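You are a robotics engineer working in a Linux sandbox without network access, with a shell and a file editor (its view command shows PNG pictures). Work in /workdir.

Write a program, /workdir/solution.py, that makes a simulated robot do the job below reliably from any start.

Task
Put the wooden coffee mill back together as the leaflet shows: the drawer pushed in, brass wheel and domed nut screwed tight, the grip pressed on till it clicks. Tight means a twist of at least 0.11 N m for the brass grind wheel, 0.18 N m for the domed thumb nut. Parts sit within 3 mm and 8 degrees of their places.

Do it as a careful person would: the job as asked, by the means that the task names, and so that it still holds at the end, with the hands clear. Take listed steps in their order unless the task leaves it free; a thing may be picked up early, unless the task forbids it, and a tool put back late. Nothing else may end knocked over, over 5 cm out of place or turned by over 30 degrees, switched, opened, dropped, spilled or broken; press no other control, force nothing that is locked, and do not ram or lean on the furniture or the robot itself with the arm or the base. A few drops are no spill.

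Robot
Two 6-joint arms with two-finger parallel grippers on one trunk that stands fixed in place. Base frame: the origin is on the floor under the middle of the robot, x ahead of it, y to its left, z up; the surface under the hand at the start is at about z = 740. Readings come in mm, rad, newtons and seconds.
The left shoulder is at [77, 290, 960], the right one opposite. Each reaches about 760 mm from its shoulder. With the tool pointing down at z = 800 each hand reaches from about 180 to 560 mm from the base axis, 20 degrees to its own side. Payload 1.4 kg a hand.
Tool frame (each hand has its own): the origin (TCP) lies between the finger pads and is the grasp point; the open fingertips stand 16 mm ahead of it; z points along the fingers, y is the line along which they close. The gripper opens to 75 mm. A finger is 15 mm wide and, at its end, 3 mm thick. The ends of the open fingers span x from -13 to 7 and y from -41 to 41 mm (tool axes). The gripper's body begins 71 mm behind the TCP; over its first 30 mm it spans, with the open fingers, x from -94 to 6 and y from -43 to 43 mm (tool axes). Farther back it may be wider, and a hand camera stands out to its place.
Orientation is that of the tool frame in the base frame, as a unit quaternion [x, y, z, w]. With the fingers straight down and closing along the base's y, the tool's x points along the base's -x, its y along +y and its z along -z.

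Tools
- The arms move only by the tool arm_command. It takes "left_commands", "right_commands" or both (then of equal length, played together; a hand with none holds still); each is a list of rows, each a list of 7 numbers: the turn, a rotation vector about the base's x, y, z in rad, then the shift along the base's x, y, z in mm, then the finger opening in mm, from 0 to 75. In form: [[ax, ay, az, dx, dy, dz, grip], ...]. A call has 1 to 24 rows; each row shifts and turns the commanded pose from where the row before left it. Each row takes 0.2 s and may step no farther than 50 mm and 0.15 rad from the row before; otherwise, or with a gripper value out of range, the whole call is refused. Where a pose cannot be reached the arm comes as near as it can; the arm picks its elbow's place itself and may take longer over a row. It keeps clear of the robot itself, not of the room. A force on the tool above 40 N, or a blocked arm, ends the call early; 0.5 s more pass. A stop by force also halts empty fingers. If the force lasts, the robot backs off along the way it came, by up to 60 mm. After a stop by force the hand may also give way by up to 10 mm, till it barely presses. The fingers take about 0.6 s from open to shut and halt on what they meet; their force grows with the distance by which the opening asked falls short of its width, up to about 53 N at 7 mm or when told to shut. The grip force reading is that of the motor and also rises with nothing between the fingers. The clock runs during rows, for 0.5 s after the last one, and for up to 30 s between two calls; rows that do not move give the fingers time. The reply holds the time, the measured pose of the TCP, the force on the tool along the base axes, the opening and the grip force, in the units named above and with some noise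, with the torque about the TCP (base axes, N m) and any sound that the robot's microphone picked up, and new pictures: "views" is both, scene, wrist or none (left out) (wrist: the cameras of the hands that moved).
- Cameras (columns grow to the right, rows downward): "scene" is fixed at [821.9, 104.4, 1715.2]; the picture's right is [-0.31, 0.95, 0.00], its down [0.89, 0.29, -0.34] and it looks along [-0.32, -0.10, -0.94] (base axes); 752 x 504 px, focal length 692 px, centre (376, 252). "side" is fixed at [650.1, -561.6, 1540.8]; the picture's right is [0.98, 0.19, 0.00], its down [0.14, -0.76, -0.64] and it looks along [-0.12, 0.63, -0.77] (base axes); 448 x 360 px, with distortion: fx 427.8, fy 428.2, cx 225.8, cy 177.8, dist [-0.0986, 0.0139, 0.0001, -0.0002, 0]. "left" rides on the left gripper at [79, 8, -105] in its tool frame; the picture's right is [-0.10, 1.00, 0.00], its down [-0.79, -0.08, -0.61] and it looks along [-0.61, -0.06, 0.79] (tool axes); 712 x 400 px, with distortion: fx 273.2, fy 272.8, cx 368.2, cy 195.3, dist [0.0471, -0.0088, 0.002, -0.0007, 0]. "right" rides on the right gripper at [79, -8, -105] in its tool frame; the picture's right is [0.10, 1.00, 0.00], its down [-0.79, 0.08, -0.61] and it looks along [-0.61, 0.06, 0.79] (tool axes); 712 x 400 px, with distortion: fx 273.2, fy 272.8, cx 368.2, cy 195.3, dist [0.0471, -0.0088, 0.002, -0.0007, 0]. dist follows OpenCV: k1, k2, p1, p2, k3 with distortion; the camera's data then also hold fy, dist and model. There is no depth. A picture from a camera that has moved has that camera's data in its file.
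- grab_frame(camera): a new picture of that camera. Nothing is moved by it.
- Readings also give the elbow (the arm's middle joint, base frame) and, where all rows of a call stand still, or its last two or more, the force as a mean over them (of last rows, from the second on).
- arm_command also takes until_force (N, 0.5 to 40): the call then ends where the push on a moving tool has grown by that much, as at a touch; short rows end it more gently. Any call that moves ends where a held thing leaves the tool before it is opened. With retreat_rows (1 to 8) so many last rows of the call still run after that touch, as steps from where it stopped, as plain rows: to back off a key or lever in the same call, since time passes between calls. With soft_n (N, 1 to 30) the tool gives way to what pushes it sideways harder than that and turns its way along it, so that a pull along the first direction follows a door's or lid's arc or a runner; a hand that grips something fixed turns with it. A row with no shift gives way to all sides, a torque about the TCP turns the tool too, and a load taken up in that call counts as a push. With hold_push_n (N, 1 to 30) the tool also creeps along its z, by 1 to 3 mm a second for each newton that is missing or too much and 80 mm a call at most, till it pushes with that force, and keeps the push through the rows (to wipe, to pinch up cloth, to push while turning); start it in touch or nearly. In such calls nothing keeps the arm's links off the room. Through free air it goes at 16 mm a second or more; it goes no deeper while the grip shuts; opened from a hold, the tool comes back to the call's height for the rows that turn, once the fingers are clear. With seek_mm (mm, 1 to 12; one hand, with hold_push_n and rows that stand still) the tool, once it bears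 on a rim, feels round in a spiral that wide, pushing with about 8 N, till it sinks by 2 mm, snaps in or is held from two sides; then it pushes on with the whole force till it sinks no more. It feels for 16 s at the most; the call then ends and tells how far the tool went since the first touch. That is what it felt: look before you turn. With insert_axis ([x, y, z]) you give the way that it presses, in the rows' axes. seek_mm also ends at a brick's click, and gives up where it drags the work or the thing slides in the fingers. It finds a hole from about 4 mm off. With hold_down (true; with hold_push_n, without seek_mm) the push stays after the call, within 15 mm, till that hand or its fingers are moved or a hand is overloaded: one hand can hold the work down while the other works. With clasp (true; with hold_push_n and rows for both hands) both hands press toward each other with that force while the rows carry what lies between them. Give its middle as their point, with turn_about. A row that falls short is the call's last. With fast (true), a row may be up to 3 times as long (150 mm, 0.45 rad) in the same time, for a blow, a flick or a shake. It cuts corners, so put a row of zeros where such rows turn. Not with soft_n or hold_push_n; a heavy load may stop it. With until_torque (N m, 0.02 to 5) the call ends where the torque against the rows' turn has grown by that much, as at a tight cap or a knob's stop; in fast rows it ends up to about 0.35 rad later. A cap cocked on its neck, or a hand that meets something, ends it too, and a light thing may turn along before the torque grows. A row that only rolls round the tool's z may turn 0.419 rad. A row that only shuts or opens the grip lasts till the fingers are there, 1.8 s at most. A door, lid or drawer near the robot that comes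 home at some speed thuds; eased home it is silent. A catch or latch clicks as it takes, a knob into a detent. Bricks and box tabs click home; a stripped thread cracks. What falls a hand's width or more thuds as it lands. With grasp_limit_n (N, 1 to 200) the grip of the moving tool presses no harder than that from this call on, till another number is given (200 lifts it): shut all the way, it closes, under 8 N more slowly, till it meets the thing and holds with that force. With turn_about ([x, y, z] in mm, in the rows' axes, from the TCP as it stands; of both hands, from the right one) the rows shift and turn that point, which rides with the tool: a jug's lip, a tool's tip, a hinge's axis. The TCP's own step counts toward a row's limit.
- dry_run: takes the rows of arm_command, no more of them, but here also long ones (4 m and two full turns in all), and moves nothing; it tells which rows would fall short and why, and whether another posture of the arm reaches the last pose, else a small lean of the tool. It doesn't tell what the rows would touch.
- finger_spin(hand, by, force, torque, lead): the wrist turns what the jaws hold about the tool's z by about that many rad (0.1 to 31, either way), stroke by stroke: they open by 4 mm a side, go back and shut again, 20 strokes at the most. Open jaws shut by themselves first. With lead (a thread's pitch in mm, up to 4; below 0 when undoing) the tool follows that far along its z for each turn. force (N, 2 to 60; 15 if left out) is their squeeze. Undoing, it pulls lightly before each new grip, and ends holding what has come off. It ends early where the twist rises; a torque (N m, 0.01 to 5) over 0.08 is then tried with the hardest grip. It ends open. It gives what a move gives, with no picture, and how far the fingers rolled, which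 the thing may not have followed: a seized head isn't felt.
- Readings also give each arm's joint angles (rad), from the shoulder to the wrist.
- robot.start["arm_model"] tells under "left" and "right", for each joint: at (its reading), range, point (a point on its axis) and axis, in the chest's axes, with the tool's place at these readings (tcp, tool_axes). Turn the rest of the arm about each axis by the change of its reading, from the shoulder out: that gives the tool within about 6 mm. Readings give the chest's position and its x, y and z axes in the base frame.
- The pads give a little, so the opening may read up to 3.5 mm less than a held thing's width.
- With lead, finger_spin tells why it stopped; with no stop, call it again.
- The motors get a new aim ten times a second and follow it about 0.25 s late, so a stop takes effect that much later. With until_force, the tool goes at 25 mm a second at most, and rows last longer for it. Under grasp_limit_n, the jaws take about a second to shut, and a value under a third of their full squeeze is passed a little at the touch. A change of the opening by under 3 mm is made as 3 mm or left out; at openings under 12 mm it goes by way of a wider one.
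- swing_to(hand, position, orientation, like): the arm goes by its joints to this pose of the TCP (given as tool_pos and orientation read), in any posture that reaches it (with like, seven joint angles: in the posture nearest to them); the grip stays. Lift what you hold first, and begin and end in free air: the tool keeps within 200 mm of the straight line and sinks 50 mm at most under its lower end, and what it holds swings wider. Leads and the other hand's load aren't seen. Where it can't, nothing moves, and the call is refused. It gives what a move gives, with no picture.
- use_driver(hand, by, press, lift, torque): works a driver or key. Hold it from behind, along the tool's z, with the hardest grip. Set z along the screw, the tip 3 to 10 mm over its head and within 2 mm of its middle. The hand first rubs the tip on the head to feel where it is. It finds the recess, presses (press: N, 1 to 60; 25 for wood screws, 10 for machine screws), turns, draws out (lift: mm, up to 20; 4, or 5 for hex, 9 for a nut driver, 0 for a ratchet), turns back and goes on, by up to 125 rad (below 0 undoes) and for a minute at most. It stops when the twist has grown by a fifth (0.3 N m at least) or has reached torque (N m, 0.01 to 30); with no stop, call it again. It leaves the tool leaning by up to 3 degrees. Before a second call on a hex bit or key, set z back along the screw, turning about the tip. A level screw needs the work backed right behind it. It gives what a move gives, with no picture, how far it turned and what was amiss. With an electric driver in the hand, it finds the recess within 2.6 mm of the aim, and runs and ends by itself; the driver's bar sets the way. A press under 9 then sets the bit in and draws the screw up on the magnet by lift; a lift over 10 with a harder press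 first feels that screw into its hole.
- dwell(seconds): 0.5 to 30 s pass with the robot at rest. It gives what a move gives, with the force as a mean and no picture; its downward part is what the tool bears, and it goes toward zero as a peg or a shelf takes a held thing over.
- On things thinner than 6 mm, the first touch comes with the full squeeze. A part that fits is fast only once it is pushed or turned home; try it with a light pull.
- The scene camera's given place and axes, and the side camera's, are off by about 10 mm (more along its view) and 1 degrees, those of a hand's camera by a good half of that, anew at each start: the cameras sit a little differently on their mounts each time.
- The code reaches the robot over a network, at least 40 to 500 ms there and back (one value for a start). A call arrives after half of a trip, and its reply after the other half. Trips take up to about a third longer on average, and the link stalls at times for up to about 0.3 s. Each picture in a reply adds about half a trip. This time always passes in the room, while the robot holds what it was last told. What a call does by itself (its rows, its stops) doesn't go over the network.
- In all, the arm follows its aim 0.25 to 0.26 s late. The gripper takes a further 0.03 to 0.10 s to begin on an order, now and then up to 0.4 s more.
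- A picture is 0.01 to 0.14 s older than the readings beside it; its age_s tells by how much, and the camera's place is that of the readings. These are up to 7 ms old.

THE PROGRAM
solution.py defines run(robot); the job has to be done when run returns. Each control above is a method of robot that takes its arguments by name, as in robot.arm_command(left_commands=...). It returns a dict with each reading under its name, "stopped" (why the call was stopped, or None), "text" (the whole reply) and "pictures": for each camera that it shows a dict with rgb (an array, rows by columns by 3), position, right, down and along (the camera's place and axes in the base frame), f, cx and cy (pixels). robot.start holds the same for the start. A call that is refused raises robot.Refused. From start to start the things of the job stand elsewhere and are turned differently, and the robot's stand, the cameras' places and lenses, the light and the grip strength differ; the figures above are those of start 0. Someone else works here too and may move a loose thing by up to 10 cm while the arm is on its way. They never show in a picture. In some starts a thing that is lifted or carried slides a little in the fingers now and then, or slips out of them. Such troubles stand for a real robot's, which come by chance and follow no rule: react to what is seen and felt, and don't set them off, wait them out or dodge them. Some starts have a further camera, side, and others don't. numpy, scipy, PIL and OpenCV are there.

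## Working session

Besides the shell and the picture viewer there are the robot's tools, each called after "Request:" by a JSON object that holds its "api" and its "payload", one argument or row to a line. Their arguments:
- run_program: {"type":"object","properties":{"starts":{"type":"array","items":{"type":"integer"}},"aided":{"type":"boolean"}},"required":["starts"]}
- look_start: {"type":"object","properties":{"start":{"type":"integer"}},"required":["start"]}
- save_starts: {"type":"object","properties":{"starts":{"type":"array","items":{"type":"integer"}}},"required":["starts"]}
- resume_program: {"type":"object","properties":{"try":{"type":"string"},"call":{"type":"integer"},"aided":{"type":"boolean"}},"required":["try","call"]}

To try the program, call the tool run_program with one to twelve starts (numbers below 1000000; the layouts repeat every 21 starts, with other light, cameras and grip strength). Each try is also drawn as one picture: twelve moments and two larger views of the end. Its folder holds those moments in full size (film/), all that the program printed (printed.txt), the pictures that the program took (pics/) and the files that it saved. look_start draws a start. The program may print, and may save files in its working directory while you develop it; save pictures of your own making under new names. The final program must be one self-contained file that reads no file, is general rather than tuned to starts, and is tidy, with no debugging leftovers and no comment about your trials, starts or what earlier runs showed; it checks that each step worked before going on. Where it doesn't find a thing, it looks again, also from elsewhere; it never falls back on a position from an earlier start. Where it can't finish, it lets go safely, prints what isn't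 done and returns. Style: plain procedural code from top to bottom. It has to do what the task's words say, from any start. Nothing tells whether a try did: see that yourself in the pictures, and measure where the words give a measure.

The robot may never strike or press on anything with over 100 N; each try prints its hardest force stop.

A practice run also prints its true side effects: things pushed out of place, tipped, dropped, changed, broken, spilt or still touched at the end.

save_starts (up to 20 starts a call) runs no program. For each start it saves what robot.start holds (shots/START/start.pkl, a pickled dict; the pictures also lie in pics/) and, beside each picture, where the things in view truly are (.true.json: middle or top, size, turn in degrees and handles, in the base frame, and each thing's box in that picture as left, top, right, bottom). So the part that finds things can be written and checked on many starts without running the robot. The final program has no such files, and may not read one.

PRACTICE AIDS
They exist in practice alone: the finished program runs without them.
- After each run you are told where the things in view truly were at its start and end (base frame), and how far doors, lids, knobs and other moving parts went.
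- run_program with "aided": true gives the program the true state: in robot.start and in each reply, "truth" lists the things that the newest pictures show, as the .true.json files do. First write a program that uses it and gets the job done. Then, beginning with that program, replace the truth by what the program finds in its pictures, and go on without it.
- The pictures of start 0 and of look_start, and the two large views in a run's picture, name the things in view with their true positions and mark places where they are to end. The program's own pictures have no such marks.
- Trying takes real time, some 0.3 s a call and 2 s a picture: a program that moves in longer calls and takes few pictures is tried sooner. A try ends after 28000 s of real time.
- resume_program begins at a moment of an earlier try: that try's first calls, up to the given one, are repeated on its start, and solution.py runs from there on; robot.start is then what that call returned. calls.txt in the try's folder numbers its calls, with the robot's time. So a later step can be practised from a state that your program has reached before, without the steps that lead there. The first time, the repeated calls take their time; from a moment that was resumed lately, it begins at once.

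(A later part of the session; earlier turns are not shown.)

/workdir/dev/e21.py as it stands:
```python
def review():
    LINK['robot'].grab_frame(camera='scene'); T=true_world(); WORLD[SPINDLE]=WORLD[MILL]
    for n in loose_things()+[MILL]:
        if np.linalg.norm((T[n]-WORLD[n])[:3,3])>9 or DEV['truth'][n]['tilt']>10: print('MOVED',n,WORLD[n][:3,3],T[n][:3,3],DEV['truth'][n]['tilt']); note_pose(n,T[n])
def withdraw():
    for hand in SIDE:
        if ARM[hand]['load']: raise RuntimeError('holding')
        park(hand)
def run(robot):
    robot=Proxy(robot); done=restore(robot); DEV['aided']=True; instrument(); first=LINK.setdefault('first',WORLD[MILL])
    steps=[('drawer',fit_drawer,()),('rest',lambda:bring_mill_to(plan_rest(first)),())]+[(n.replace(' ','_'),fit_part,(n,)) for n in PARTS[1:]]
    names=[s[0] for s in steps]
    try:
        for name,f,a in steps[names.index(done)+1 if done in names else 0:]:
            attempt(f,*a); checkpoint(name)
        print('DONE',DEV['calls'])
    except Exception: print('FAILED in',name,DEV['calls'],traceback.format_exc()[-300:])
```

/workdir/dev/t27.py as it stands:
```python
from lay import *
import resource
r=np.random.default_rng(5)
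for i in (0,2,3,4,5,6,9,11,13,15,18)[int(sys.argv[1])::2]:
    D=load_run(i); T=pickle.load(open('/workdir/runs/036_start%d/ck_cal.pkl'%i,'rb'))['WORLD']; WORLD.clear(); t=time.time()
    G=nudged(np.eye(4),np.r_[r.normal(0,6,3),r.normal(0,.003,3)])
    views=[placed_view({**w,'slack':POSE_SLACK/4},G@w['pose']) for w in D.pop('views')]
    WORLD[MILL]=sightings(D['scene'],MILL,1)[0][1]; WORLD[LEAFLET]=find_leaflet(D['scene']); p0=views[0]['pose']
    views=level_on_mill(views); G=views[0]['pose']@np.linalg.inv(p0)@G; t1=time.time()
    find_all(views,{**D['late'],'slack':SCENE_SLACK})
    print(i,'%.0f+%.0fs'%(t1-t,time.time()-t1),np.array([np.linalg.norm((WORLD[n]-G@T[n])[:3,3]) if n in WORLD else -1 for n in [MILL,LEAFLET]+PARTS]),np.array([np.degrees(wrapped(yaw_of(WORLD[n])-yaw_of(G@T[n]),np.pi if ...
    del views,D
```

```bash
cd /workdir/dev; wc -l p/*.py h.py e21.py lay.py t27.py; cat mk.sh; cat p/0_head.py p/1_kin.py
```

```text
    44 p/0_head.py
   155 p/1_kin.py
   119 p/2_mesh.py
   229 p/3_vision.py
   126 p/4_calib.py
   221 p/5_motion.py
   129 p/6_survey.py
   227 p/7_handle.py
   325 p/8_act.py
   120 p/9_find.py
    57 p/A_job.py
   108 h.py
    17 e21.py
    20 lay.py
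    12 t27.py
  1909 total
#!/bin/bash
cd /workdir/dev; cat "$@" > ../solution.py; python3 -m py_compile ../solution.py && echo built
"""Puts the wooden coffee mill together with two arms."""
import cv2
import numpy as np
from scipy import linalg, ndimage, sparse
from scipy.sparse.csgraph import connected_components
from scipy.spatial.distance import cdist
from scipy.spatial.transform import Rotation

# Lengths are in mm, angles in rad, forces in N.
UP = np.array([0.0, 0.0, 1.0])
DEGREE = np.pi / 180
TABLE = 740.0
SIDE = {"left": 1.0, "right": -1.0}
OTHER = {"left": "right", "right": "left"}

ARM_ROOT = np.array([60.0, 300.0, 960.0])
UPPER_ARM, FOREARM, TOOL_AHEAD, TOOL_ASIDE = 264.0, np.hypot(245, 60), 166.3, 44.0
JOINT_LOW = np.array([-1.2, -1.5, 0.48, -1.45, -1.45, -1.98])
JOINT_HIGH = np.array([1.2, 2.0, 3.0, 1.45, 1.45, 1.98])
STIFFNESS = np.array([80.0, 80.0, 80.0, 10.0, 10.0, 10.0])  # N m per rad
ROW_GRAIN = np.repeat([10.0, 1e4], 3)
FRICTION = np.array([0.15, 0.25, 0.3, 0.22, 0.25, 0.22]) * DEGREE

# What an arm's readings leave out: where each kind of error lies in the vector, its usual value and its spread.
OFFSET, SAG, PLAY, MOUNT, BASE = (slice(k, k + 6) for k in range(0, 30, 6))
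USUAL_ERRORS = np.r_[np.zeros(6), np.array([0, 0.045, 0.035, 0.32, 0.37, 0]) * DEGREE,
                     -0.37, -0.04, -0.04, -0.03, -0.12, -0.14, np.zeros(6), 0, 0, 0, 0, -0.9 * DEGREE, 0]
ERROR_SPREAD = np.r_[np.array([1, 1, 1, 4, 2.5, 3]) * DEGREE, np.array([1e-3, 0.012, 0.02, 0.06, 0.1, 1e-3]) * DEGREE,
                     0.1, 0.03, 0.03, 0.03, 0.03, 0.05, 7, 4, 7, np.full(3, 0.4 * DEGREE),
                     12, 4, 6, np.array([0.2, 0.2, 0.01]) * DEGREE]
EDGE_NOISE = 0.7
POSE_SLACK = np.r_[0.35, 0.6, 0.35, np.full(3, 0.07 * DEGREE)]
SCENE_SLACK = np.r_[15, 15, 25, np.full(3, 1.2 * DEGREE)]

ARM = {}       # per hand: calibration, last command and what it holds
WORLD = {}     # per thing: its pose in the room
MOUNTED = []   # the things that ride on the mill
LINK = {}      # the robot and its newest readings


class Trouble(Exception):
    """A step of the job that could not be done."""


# ---------------------------------------------------------------- poses

def pose_of(turn=np.eye(3), shift=(0, 0, 0)):
    """A 4 x 4 pose, or a stack of them."""
    turn, shift = np.asarray(turn, float), np.asarray(shift, float)
    pose = np.zeros(np.broadcast_shapes(turn.shape[:-2], shift.shape[:-1]) + (4, 4))
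    pose[..., :3, :3], pose[..., :3, 3], pose[..., 3, 3] = turn, shift, 1
    return pose


def spin(vector):
    return Rotation.from_rotvec(np.reshape(vector, (-1, 3))).as_matrix().reshape(np.shape(vector) + (3,))


def upright(point, yaw=0.0):
    return pose_of(spin(np.multiply.outer(yaw, UP)), point)


def apply(pose, points):
    return np.asarray(points, float) @ pose[:3, :3].T + pose[:3, 3]


def shifted(pose, shift):
    return pose_of(pose[..., :3, :3], pose[..., :3, 3] + shift)


def nudged(pose, step):
    """The pose shifted by step[:3] and turned about its own origin by step[3:], both in room axes."""
    return pose_of(spin(step[..., 3:]) @ pose[..., :3, :3], pose[..., :3, 3] + step[..., :3])


def step_between(start, end):
    turn = Rotation.from_matrix(end[..., :3, :3] @ np.swapaxes(start[..., :3, :3], -1, -2))
    return np.concatenate([end[..., :3, 3] - start[..., :3, 3], turn.as_rotvec()], -1)


def swung(pose, point, angle):
    """The pose turned about the vertical through a point."""
    return upright(point, angle) @ shifted(pose, -np.asarray(point, float))


def yaw_of(pose):
    return np.arctan2(pose[..., 1, 0] - pose[..., 0, 1], pose[..., 0, 0] + pose[..., 1, 1])


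def lean_of(pose):
    return np.arccos(np.clip(pose[..., 2, 2], -1, 1))


def wrapped(angle, period=2 * np.pi):
    return (angle + period / 2) % period - period / 2


def level(angle):
    """The horizontal unit vector of a heading."""
    return np.stack([np.cos(angle), np.sin(angle), np.zeros_like(angle)], -1)


def tool_pose(point, heading, pitch):
    """Jaws level, fingers leaning from straight down by the pitch toward the heading."""
    heading, pitch = np.broadcast_arrays(np.asarray(heading, float), np.asarray(pitch, float))
    sine, cosine = np.sin(pitch)[..., None], np.cos(pitch)[..., None]
    ahead = level(heading)
    return pose_of(np.stack([-cosine * ahead - sine * UP, level(heading + np.pi / 2), sine * ahead - cosine * UP], -1), point)


# ---------------------------------------------------------------- the arms

def chain(hand, joints):
    """Tool pose and link points for joints (azimuth, shoulder, elbow, wrist pitch, wrist swing, roll)."""
    azimuth, shoulder, elbow, wrist, swing, roll = np.moveaxis(np.asarray(joints, float)[..., None], -2, 0)
    out, across = level(azimuth[..., 0]), level(azimuth[..., 0] + np.pi / 2)

    def way(angle):
        return np.sin(angle) * out + np.cos(angle) * UP

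    root = ARM_ROOT * [1, SIDE[hand], 1] + 20 * out
    knee = root + UPPER_ARM * way(shoulder)
    bend = knee + 60 * way(shoulder + elbow - np.pi / 2)
    cuff = bend + 245 * way(shoulder + elbow)
    palm = cuff + 74 * way(shoulder + elbow + wrist)
    under = way(shoulder + elbow + wrist + np.pi / 2)
    z = np.cos(swing) * way(shoulder + elbow + wrist) + np.sin(swing) * across
    x = np.cos(roll) * under + np.sin(roll) * np.cross(z, under)
    tool = pose_of(np.stack([x, np.cross(z, x), z], -1), palm + TOOL_AHEAD * z + TOOL_ASIDE * x)
    return tool, (root, knee, bend, cuff, palm, under)


def unchain(hand, tool):
    """The joints that give a tool pose; out of reach, the elbow comes out straight."""
    x, z = tool[..., :3, 0], tool[..., :3, 2]
    palm = tool[..., :3, 3] - TOOL_AHEAD * z - TOOL_ASIDE * x - ARM_ROOT * [1, SIDE[hand], 1]
    azimuth = np.arctan2(palm[..., 1], palm[..., 0])
    out = level(azimuth)
    swing = np.arcsin(np.clip((z * level(azimuth + np.pi / 2)).sum(-1), -1, 1))
    pitch = np.arctan2((z * out).sum(-1), -z[..., 2])
    reach, rise = (palm * out).sum(-1) - 20 - 74 * np.sin(pitch), palm[..., 2] + 74 * np.cos(pitch)
    fold = np.arccos(np.clip((reach ** 2 + rise ** 2 - UPPER_ARM ** 2 - FOREARM ** 2) / (2 * UPPER_ARM * FOREARM), -1, 1))
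    shoulder = np.arctan2(reach, rise) - np.arctan2(FOREARM * np.sin(fold), UPPER_ARM + FOREARM * np.cos(fold))
    elbow = fold + np.arctan2(60, 245)
    under = -np.cos(pitch)[..., None] * out - np.sin(pitch)[..., None] * UP
    roll = np.arctan2((x * np.cross(z, under)).sum(-1), (x * under).sum(-1))
    return np.stack([azimuth, shoulder, elbow, np.pi - pitch - shoulder - elbow, swing, roll], -1)


def gravity_load(hand, joints):
    """The torque of the arm's own weight on each joint, in N m."""
    tool, (root, knee, bend, cuff, palm, _) = chain(hand, joints[..., None, :] + 1e-4 * np.eye(7, 6))
    energy = 9.81e-3 * (0.735 * (root + knee) + 0.49 * (bend + cuff) + 0.235 * (cuff + palm)
                        + 1.1 * palm + 73.5 * tool[..., :3, 2])[..., 2]
    return (energy[..., 6:] - energy[..., :6]) / 1e-4


def joint_error(errors, load, lag):
    """How far the links stand from the motors' readings: offset, sag under their weight, and play."""
    return errors[..., OFFSET] + errors[..., SAG] * load + errors[..., PLAY] * np.clip(lag, -0.008, 0.008)


def base_of(hand, errors):
    root = ARM_ROOT * [1, SIDE[hand], 1]
    return nudged(upright(root), errors[..., BASE]) @ upright(-root)


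def mount_of(hand, errors):
    return nudged(ARM[hand]["mount"], errors[..., MOUNT])


def true_tool(hand, joints, lag):
    """Where the fingers truly are when the motors read these joints and trail their aim by lag."""
    arm = ARM[hand]
    return arm["base"] @ chain(hand, joints + joint_error(arm["errors"], gravity_load(hand, joints), lag))[0] @ arm["fingers"]


def link_joints(hand, tool):
    """The angles of the links that put the fingers at a true pose."""
    return unchain(hand, np.linalg.inv(ARM[hand]["base"]) @ tool @ np.linalg.inv(ARM[hand]["fingers"]))


def motor_joints(hand, links):
    return links - joint_error(ARM[hand]["errors"], gravity_load(hand, links), 0.0)


def range_left(hand, links):
    """How far the joints are from the ends of their range; a stretched arm bends its wrist less far."""
    motors = motor_joints(hand, links)
    return np.minimum(np.minimum(motors - JOINT_LOW, JOINT_HIGH - motors).min(-1), 1.05 + 0.42 * motors[..., 2] - motors[..., 3])


def jacobian(hand, joints):
    """For each joint, the tool's shift (m) and turn per rad."""
    tools = chain(hand, joints[..., None, :] + 1e-5 * np.eye(7, 6))[0]
    return step_between(tools[..., 6:, :, :].repeat(6, -3).reshape(-1, 4, 4), tools[..., :6, :, :].reshape(-1, 4, 4)).reshape(
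        joints.shape + (6,)) * np.repeat([1e2, 1e5], 3)
```

```bash
cd /workdir/dev; cat p/2_mesh.py p/3_vision.py
```

```text
# ---------------------------------------------------------------- shapes

def tube(rings):
    """Corners and quadrilateral faces of a solid given as a row of closed rings."""
    count, sides = rings.shape[:2]
    faces = [[i * sides + k, i * sides + (k + 1) % sides, (i + 1) * sides + (k + 1) % sides, (i + 1) * sides + k]
             for i in range(count - 1) for k in range(sides)]
    return rings.reshape(-1, 3), np.array(faces)


def lathe(profile, pose=np.eye(4), sides=32):
    """A turned solid from (radius, height) pairs, running from the foot outward and up."""
    circle = level(np.arange(sides) * 2 * np.pi / sides)
    return tube(np.array([apply(pose, radius * circle + height * UP) for radius, height in profile]))


def loft(levels):
    """A solid from rectangles (x from, x to, y from, y to, height), running as for lathe."""
    return tube(np.array([[[x1, y1, z], [x0, y1, z], [x0, y0, z], [x1, y0, z]] for x0, x1, y0, y1, z in levels], float))


def slab(profile, x=0.0, y=0.0):
    """A closed solid from (half width, half depth, height) triples around (x, y)."""
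    profile = [(0, 0, profile[0][2]), *profile, (0, 0, profile[-1][2])]
    return loft([(x - a, x + a, y - b, y + b, z) for a, b, z in profile])


def model(*solids, spacing=1.5, counts=None):
    """Triangles of some solids, and points along their edges with the normals of the two faces there."""
    triangles, edges = [], []
    for corners, faces in solids:
        quad = corners[faces]
        normal = np.cross(quad[:, 2] - quad[:, 0], quad[:, 3] - quad[:, 1])
        normal /= np.linalg.norm(normal, axis=1, keepdims=True) + 1e-12
        triangles += [quad[:, [0, 1, 2]], quad[:, [0, 2, 3]]]
        owner = {(face[k], face[(k + 1) % 4]): i for i, face in enumerate(faces.tolist()) for k in range(4)}
        edges += [[corners[a], corners[b], normal[i], normal[owner[b, a]]]
                  for (a, b), i in owner.items() if a < b and (b, a) in owner]
    edges, triangles = np.array(edges), np.concatenate(triangles)
    bend, length = (edges[:, 2] * edges[:, 3]).sum(1), np.linalg.norm(edges[:, 1] - edges[:, 0], axis=1)
    if counts is None:
        counts = np.where((bend < 0.9999) & (length > 0.2), np.ceil(length / spacing), 0).astype(int)
    share = np.concatenate([(np.arange(count) + 0.5) / max(count, 1) for count in counts])[:, None]
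    edges, bend, length = (np.repeat(values, counts, axis=0) for values in (edges, bend, length))
    area = np.linalg.norm(np.cross(triangles[:, 1] - triangles[:, 0], triangles[:, 2] - triangles[:, 0]), axis=1)
    return {"points": edges[:, 0] + share * (edges[:, 1] - edges[:, 0]), "along": (edges[:, 1] - edges[:, 0]) / length[:, None],
            "normals": edges[:, 2:], "sharp": bend < 0.75, "triangles": triangles[area > 1e-6], "counts": counts}


def ring(bore, radius, low, high, pose=np.eye(4)):
    return lathe([(bore, low), (radius, low), (radius, high), (bore, high), (bore, low)], pose)


def finger(side):
    """A finger in the tool's axes, with its pad on the middle plane."""
    levels = [(0, 0, 0, -66), (-60, 7.4, 23, -66), (-60, 7.4, 23, -54), (-44, 6.7, 17.3, -38), (-33.7, 6.1, 11.4, -23),
              (-26, 5.7, 6.4, -8), (-9.6, 5.8, 2.7, 14.6), (-8, 4.4, 1, 15.5), (0, 0, 0.5, 15.5)]
    return loft([(back, front, *sorted((0.5 * side, thick * side)), z) for back, front, thick, z in levels])


def box(x, y, low, high, at=(0, 0), rounding=0.0):
    """A solid to keep clear of: its pose, its half sizes and the radius of its upright edges."""
    return upright([*at, (low + high) / 2]), np.array([x, y, (high - low) / 2]), rounding


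def post(radius, low, high, at=(0, 0)):
    return box(radius, radius, low, high, at, radius)


MILL, DRAWER, CONE, BURR, SLEEVE, HOPPER = "mill box", "drawer", "cone burr", "ring burr", "sleeve", "hopper"
WHEEL, LOCK, CRANK, NUT, GRIP, LEAFLET, SPINDLE = "brass wheel", "lock ring", "crank", "domed nut", "grip", "leaflet", "spindle"
PARTS = [DRAWER, CONE, BURR, SLEEVE, HOPPER, WHEEL, LOCK, CRANK, NUT, GRIP]  # in the leaflet's order
ROUND = [CONE, BURR, SLEEVE, WHEEL, LOCK, NUT, GRIP, SPINDLE]
PIN = np.array([77.5, 0.0, 0.0])

# Each thing's origin is at the middle of its foot; the crank's is under its hub, the drawer's behind its front.
SHAPES = {
    MILL: model(slab([(62.3, 62.3, 2.5), (64, 64, 4.2), (64, 64, 12.6), (62, 62, 14.6)]), slab([(52, 52, 14.6), (52, 52, 79)]),
                slab([(56.6, 56.6, 79), (57.6, 57.6, 80), (57.6, 57.6, 84), (56.6, 56.6, 85)]), ring(26.6, 28.5, 85, 90),
                lathe([(0, 85), (4.7, 85), (4.7, 152.6), (3.7, 153.6), (0, 153.6)], sides=24),
                slab([(29, 0.05, 14.6), (29, 0.05, 53.2)], y=-52.05), slab([(25.5, 0.05, 57.7), (25.5, 0.05, 74.3)], y=-52.3)),
    SPINDLE: model(lathe([(0, 153.6), (2.6, 153.6), (2.6, 189), (1.6, 190), (0, 190)], sides=24), spacing=1),
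    DRAWER: model(loft([(0, 0, 0, 0, 0), (-26, 26, 0, 76.5, 0), (-26, 26, 0, 76.5, 32.6), (-22.3, 22.3, 0, 72.8, 32.6),
                        (-22.3, 22.3, 0, 72.8, 3), (0, 0, 0, 0, 3)]), slab([(27.5, 3.65, 0), (27.5, 3.65, 37.9)], y=-3.65),
                  lathe([(0, 0), (4.5, 0), (4.5, 11), (9.8, 11), (9.8, 22), (0, 22)], pose_of(spin([np.pi / 2, 0, 0]), [0, -7.3, 20.5]))),
    CONE: model(lathe([(5.1, 0), (15.1, 0), (15.1, 3.8), (10.9, 14.4), (8.9, 14.4), (8.9, 26), (5.1, 26), (5.1, 0)])),
    BURR: model(lathe([(16.4, 0), (22, 0), (22, 18.5), (20.7, 19.8), (16.4, 19.8), (16.4, 0)])),
    SLEEVE: model(ring(5.15, 8, 0, 22)),
    HOPPER: model(lathe([(23, 0), (26, 0), (26, 17), (42, 33), (42, 48.8), (39, 48.8), (39, 34), (23, 18), (23, 0)], sides=48),
                  ring(5.4, 10, 41, 48.8), *(slab([(15, 3.8, 44), (15, 3.8, 48.8)], x) for x in (-24, 24))),
    WHEEL: model(ring(5, 15.5, 0, 12.4)),
    LOCK: model(ring(3.2, 11.9, 0, 8.2)),
    CRANK: model(ring(3, 11, 0, 16), slab([(30, 6.6, 0), (30, 6.6, 7.5)], 39),
                 lathe([(0, 0), (9.1, 0), (9.1, 7.4), (2.8, 7.4), (2.8, 20.5), (1.8, 22), (0, 22)], upright(PIN))),
    NUT: model(lathe([(0, 0), (12.8, 0), (12.8, 13.5), (12, 13.5), (9.3, 18.7), (6.2, 20.8), (0, 21.5)])),
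    GRIP: model(lathe([(0, 0), (11, 0), (11, 20.6), (14.4, 22.3), (14.6, 28.3), (13.9, 31.5), (7.1, 37), (0, 37.2)])),
    LEAFLET: model(loft([(0, 0, -93, -93, 2), (-210, 210, -96, -90, 2), (-210, 210, 55, 61, 264), (0, 0, 58, 58, 264)]), spacing=4),
}
FINGERS = {side: model(finger(side)) for side in (1, -1)}

SOLIDS = {
    MILL: [box(64, 64, 0, 15), box(52, 52, 15, 79), box(58, 58, 79, 85), post(28.5, 85, 90), post(4.8, 85, 154)],
    SPINDLE: [post(2.8, 154, 190)],
    DRAWER: [box(28, 3.7, 0, 38, (0, -3.7)), box(10, 11, 10, 31, (0, -18)), box(26, 38, 0, 3, (0, 38)), box(26, 2, 0, 33, (0, 74.5)),
             box(2, 38, 0, 33, (-24, 38)), box(2, 38, 0, 33, (24, 38))],
    CONE: [post(15, 0, 8), post(13, 8, 15), post(9, 15, 26)], BURR: [post(22, 0, 20)], SLEEVE: [post(8, 0, 22)],
    HOPPER: [post(26, 0, 20), post(42, 25, 49)], WHEEL: [post(16, 0, 12)], LOCK: [post(12, 0, 8)],
    CRANK: [post(11, 0, 16), box(39, 7, 0, 8, (39, 0)), post(9.5, 0, 8, PIN[:2]), post(3, 8, 22, PIN[:2])],
    NUT: [post(13, 0, 21.5)], GRIP: [post(11, 0, 21), post(14.5, 21, 37)],
    LEAFLET: [(pose_of(spin([-30 * DEGREE, 0, 0]), [0, -17.5, 133]), np.array([210, 3, 152]), 0.0), box(210, 96, 0, 6), box(30, 50, 0, 170, (0, 48))],
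}
# Places that are not this job's: the robot's own trunk and the neighbouring work places with their leaflets.
KEEP_OUT = [box(150, 230, 0, 900), box(190, 300, TABLE, TABLE + 22, (570, -625)), box(190, 200, TABLE, TABLE + 45, (570, -715)),
            box(400, 200, TABLE, TABLE + 270, (500, 830)),
            *((upright([261, -620, TABLE], np.pi / 2) @ pose, half + 4, 0.0) for pose, half, _ in SOLIDS[LEAFLET])]
WEIGHT = {DRAWER: 0.4, CONE: 0.5, BURR: 0.9, HOPPER: 1.3, WHEEL: 0.6, CRANK: 0.5, NUT: 0.5}
EXTENT = {name: np.linalg.norm(shape["points"], axis=1).max() for name, shape in SHAPES.items()}


# ---------------------------------------------------------------- seeing

def to_pixels(view, points):
    """Pixel places of points given in the camera's axes."""
    depth = np.maximum(points[..., 2], 1.0)
    x, y = np.clip(points[..., 0] / depth, -2, 2), np.clip(points[..., 1] / depth, -1.3, 1.3)
    (k1, k2, p1, p2, k3), lens = view["dist"], view["lens"]
    r = x * x + y * y
    gain = 1 + r * (k1 + r * (k2 + r * k3))
    return np.stack([lens[0, 0] * (x * gain + 2 * p1 * x * y + p2 * (r + 2 * x * x)) + lens[0, 2],
                     lens[1, 1] * (y * gain + p1 * (r + 2 * y * y) + 2 * p2 * x * y) + lens[1, 2]], -1)


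def to_rays(view, pixels):
    """Directions, in the camera's axes, in which these pixels look."""
    flat = cv2.undistortPointsIter(np.asarray(pixels, float)[:, None], view["lens"], view["dist"], None, None, (3, 20, 1e-9))
    return np.c_[flat[:, 0], np.ones(len(flat))]


def values_at(image, pixels):
    """The values of the nearest pixels."""
    column, row = np.moveaxis(np.rint(pixels).astype(int), -1, 0)
    return image[np.clip(row, 0, image.shape[0] - 1), np.clip(column, 0, image.shape[1] - 1)]


def hidden(points, triangles):
    """Which points lie behind one of the triangles; all in the camera's axes."""
    a, b, c = triangles[:, 0], triangles[:, 1], triangles[:, 2]
    volume = (a * np.cross(b, c)).sum(1)
    a, b, c, volume = (values[volume < -1e-3] for values in (a, b, c, volume))
    u, v, w = ((np.cross(p, q) / volume[:, None]) @ points.T for p, q in ((b, c), (c, a), (a, b)))
    return ((u >= 0) & (v >= 0) & (w >= 0) & (u + v + w > 1 + 0.7 / np.linalg.norm(points, axis=1))).any(0)


def outline(view, shape, place, screens=(), cell=3.0):
    """Indices of the edge points of a shape that the camera sees; place takes the shape to the camera's axes."""
    eye = -place[:3, 3] @ place[:3, :3]
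    facing = np.einsum("nkj,nj->nk", shape["normals"], eye - shape["points"]) > 0
    index = np.r_[np.where(facing[:, 0] != facing[:, 1])[0], np.where(shape["sharp"] & facing.all(1))[0]]
    points = apply(place, shape["points"][index])
    pixels = to_pixels(view, points)
    keep = np.where((points[:, 2] > 25) & values_at(view["free"], pixels).astype(bool))[0]
    keep = keep[np.unique((pixels[keep] // cell) @ [1, 4096], return_index=True)[1]]
    for triangles in (apply(place, shape["triangles"]), *screens):
        keep = keep[~hidden(points[keep], triangles)]
    return index[keep]


def edge_frame(view, points, along):
    """Pixel places and unit normals, in the picture, of edge points given in the camera's axes."""
    pixels = to_pixels(view, points)
    run = to_pixels(view, points + 0.1 * along) - pixels
    run /= np.linalg.norm(run, axis=-1, keepdims=True) + 1e-9
    return pixels, np.stack([-run[..., 1], run[..., 0]], -1)


def find_edges(view, pixels, normals, reach):
    """Distance along each normal to the likeliest edge in the picture, and how clear that edge is (0 to 1)."""
    steps = np.arange(-np.ceil(reach) - 1.5, np.ceil(reach) + 1.6, 0.5)
    runs = np.array([-1.2, 0, 1.2])[:, None] * (normals[:, ::-1] * [1, -1])[:, None]
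    grid = (pixels[:, None] + steps[:, None] * normals[:, None])[:, :, None] + runs[:, None]
    samples = cv2.remap(view["image"], grid.reshape(len(pixels), -1, 2).astype(np.float32), None, cv2.INTER_LINEAR,
                        borderMode=cv2.BORDER_REPLICATE)
    profile = samples.reshape(len(pixels), len(steps), 3, 3).mean(2)
    slope = np.linalg.norm(profile[:, 2:] - profile[:, :-2], axis=-1)
    before, here, after = slope[:, :-2], slope[:, 1:-1], slope[:, 2:]
    clear = ((here >= after) & (here > before)) * here ** 2 / (here ** 2 + 9.0 ** 2)
    row, best = np.arange(len(pixels)), (clear * here ** 0.25 * np.exp(-(steps[2:-2] / reach) ** 2)).argmax(1)
    between = np.clip((after - before) / (2 * here - before - after + 1e-6), -1, 1)[row, best]
    return steps[best + 2] + 0.25 * between, clear[row, best]


def edge_rows(view, shape, pose, index, reach):
    """For edge points of a shape: where they are in the room, the picture's offset there, its rate per mm and its weight."""
    place = np.linalg.inv(view["pose"]) @ pose
    points = apply(place, shape["points"][index])
    pixels, normals = edge_frame(view, points, shape["along"][index] @ place[:3, :3].T)
    offset, clear = find_edges(view, pixels, normals, reach)
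    rate = ((to_pixels(view, points[:, None] + 0.01 * view["pose"][:3, :3]) - pixels[:, None]) * normals[:, None]).sum(-1) / 0.01
    return apply(pose, shape["points"][index]), offset, rate, clear / (1 + (offset / (0.4 * reach)) ** 2)


def camera_pose(picture):
    left, _, right = np.linalg.svd(np.column_stack([picture["right"], picture["down"], picture["along"]]))
    return pose_of(left @ right, picture["position"])


def finger_poses(tool, gap):
    return {side: tool @ upright([0, side * gap / 2, 0]) for side in FINGERS}


def blot(mask, view, points, margin):
    """Blanks the part of a picture mask that these room points span."""
    local = apply(np.linalg.inv(view["pose"]), points)
    hull = cv2.convexHull(np.rint(to_pixels(view, local[local[:, 2] > 5])).astype(np.int32))
    if hull is not None:
        cv2.fillConvexPoly(mask, hull, 0)
        cv2.polylines(mask, [hull], True, 0, 2 * margin)


def view_of(camera, picture):
    """A picture with what the arms read when it was taken."""
    rgb = np.ascontiguousarray(picture["rgb"][..., :3])
    view = {"camera": camera, "rgb": rgb, "image": cv2.GaussianBlur(rgb, (0, 0), 0.6),
            "lens": np.array([[picture["f"], 0, picture["cx"] - 0.5], [0, picture.get("fy", picture["f"]), picture["cy"] - 0.5], [0, 0, 1]]),
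            "dist": np.array(picture.get("dist", np.zeros(5)), float), "arms": {hand: (*posture(hand), gap_of(hand)) for hand in SIDE}}
    if camera not in SIDE:
        view["slack"] = SCENE_SLACK / (15 if camera in LINK else 1)
        return placed_view(view, LINK.get(camera, camera_pose(picture)))
    view["joints"], view["lag"], view["gap"], view["slack"] = *view["arms"][camera], POSE_SLACK
    return placed_view(view, true_tool(camera, view["joints"], view["lag"]) @ eye_of(camera))


def placed_view(view, pose):
    """A view with its camera at this pose, and with the robot's own body masked out."""
    view = {**view, "pose": pose, "free": np.pad(np.ones(np.subtract(view["rgb"].shape[:2], 8), np.uint8), 4), "fingers": {}}
    view.pop("slope", None)
    for hand, (joints, lag, gap) in view["arms"].items():
        if hand == view["camera"]:
            tool = view["tool"] = pose @ np.linalg.inv(eye_of(hand))
            blot(view["free"], view, apply(tool, slab([(52, 62, -92), (52, 62, -60)], -42)[0]), 5)
        else:
            tool = true_tool(hand, joints, lag)
            centres, radii = arm_balls(hand, link_joints(hand, tool)[None], np.zeros((0, 4)))
            centres = apply(np.linalg.inv(pose), centres[0])
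            for centre, pixel, radius in zip(centres, to_pixels(view, centres), radii):
                if centre[2] > radius:
                    cv2.circle(view["free"], np.rint(pixel).astype(int), int(view["lens"][0, 0] * (radius + 4) / centre[2]), 0, -1)
        view["fingers"][hand] = [apply(place, FINGERS[side]["triangles"]) for side, place in finger_poses(tool, gap).items()]
    return view


def eye_of(hand):
    """The hand camera's pose in the axes of the fingers."""
    return np.linalg.inv(ARM[hand]["fingers"]) @ mount_of(hand, ARM[hand]["errors"])


def look(camera):
    return view_of(camera, LINK["robot"].grab_frame(camera=camera)["pictures"][camera])


def seen_edges(view, name, pose, others, cell=3.0):
    """The outline of a thing, less what the fingers and the other things cover."""
    to_camera = np.linalg.inv(view["pose"])
    sight = pose[:3, 3] - view["pose"][:3, 3]
    screens = [triangles for pair in view["fingers"].values() for triangles in pair]
    for other, other_pose in others.items():
        offset = other_pose[:3, 3] - view["pose"][:3, 3]
        aside = np.linalg.norm(offset - sight * np.clip(offset @ sight / (sight @ sight), 0, 1))
        if other != name and aside < EXTENT[name] + EXTENT[other]:
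            screens.append(apply(other_pose, SHAPES[other]["triangles"]))
    return outline(view, SHAPES[name], to_camera @ pose, [apply(to_camera, triangles) for triangles in screens], cell)


def fit(views, poses, spreads, reaches):
    """Moves things, and the cameras within their slack, till the things' outlines lie on the pictures' edges.

    Returns the new poses and, for each thing, the share of its outline that lies on an edge and that outline's length.
    """
    names, views = list(poses), [dict(view) for view in views]
    first = np.array([*poses.values(), *(view["pose"] for view in views)])
    trust = 1 / np.concatenate([spreads[name] for name in names] + [view["slack"] for view in views]) ** 2
    now, edges = first, {}
    for turn, reach in enumerate(reaches):
        system, pull = np.diag(trust), -trust * step_between(first, now).ravel()
        placed = {**WORLD, **dict(zip(names, now))}
        on_edge, total = np.zeros(len(names)), np.zeros(len(names))
        for k, view in enumerate(views, len(names)):
            view["pose"] = now[k]
            for i, name in enumerate(names):
                if turn % 2 == 0:
                    edges[k, i] = seen_edges(view, name, now[i], placed)
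                if len(edges[k, i]) < 4:
                    continue
                points, offset, rate, weight = edge_rows(view, SHAPES[name], now[i], edges[k, i], reach)
                rows = np.c_[rate, np.cross(points - now[i, :3, 3], rate), -rate, -np.cross(points - now[k, :3, 3], rate)]
                where = np.r_[6 * i:6 * i + 6, 6 * k:6 * k + 6]
                system[np.ix_(where, where)] += rows.T @ (rows * weight[:, None]) / EDGE_NOISE ** 2
                pull[where] += rows.T @ (weight * offset) / EDGE_NOISE ** 2
                on_edge[i] += (weight > 0.12).sum()
                total[i] += len(weight)
        now = nudged(now, np.linalg.solve(system, pull).reshape(-1, 6))
    return dict(zip(names, now)), {name: (on_edge[i] / max(total[i], 1), total[i]) for i, name in enumerate(names)}, now[len(names):]


def slope_map(view, mask):
    """Per pixel, the doubled direction of the picture's edge there, scaled by how clear that edge is."""
    smooth = cv2.GaussianBlur(view["rgb"].astype(np.float32), (0, 0), 1.0)
    across, down = (cv2.Sobel(smooth, -1, *way) / 8 for way in ((1, 0), (0, 1)))
    terms = np.dstack([(across ** 2 - down ** 2).sum(2), 2 * (across * down).sum(2)])
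    return (terms * (mask / ((across ** 2 + down ** 2).sum(2) + 16))[..., None]).astype(np.float16)


def sampled(view, image, points, shifts):
    """For each shift of some room points, what an image of the view holds where they come to lie; yields it in parts."""
    to_camera = np.linalg.inv(view["pose"])
    for part in np.array_split(shifts, len(shifts) * len(points) // 60000 + 1):
        yield values_at(image, to_pixels(view, apply(to_camera, points) + (part @ to_camera[:3, :3].T)[:, None]))


def edge_score(view, name, pose, shifts, others):
    """For each shift of a thing: how much of its outline runs along edges, and that outline's length."""
    index = seen_edges(view, name, pose, others, 4.0)
    if not len(index):
        return np.zeros(len(shifts)), 0
    if "slope" not in view:
        view["slope"] = slope_map(view, view["free"])
    index = index[::len(index) // 160 + 1]
    place, points = np.linalg.inv(view["pose"]) @ pose, SHAPES[name]["points"][index]
    x, y = edge_frame(view, apply(place, points), SHAPES[name]["along"][index] @ place[:3, :3].T)[1].T
    return np.concatenate([np.maximum(slope[..., 0] * (x * x - y * y) + slope[..., 1] * 2 * x * y, 0).sum(1)
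                           for slope in sampled(view, view["slope"], apply(pose, points), shifts)]), len(index)


def grid(span, step, heights=(0,)):
    line = np.arange(-np.ceil(span / step), np.ceil(span / step) + 1) * step
    return np.stack(np.meshgrid(line, line, heights), -1).reshape(-1, 3)


def best_place(views, name, poses, shifts):
    """Of some poses of a thing, each with some shifts, the one whose outline the pictures bear out best."""
    scores = []
    for pose in poses:
        parts = [edge_score(view, name, pose, shifts, WORLD) for view in views]
        scores.append(sum(score for score, _ in parts) / (sum(count for _, count in parts) + 10))
    which, shift = np.unravel_index(np.argmax(scores), np.shape(scores))
    return shifted(poses[which], shifts[shift]), scores[which][shift]
```

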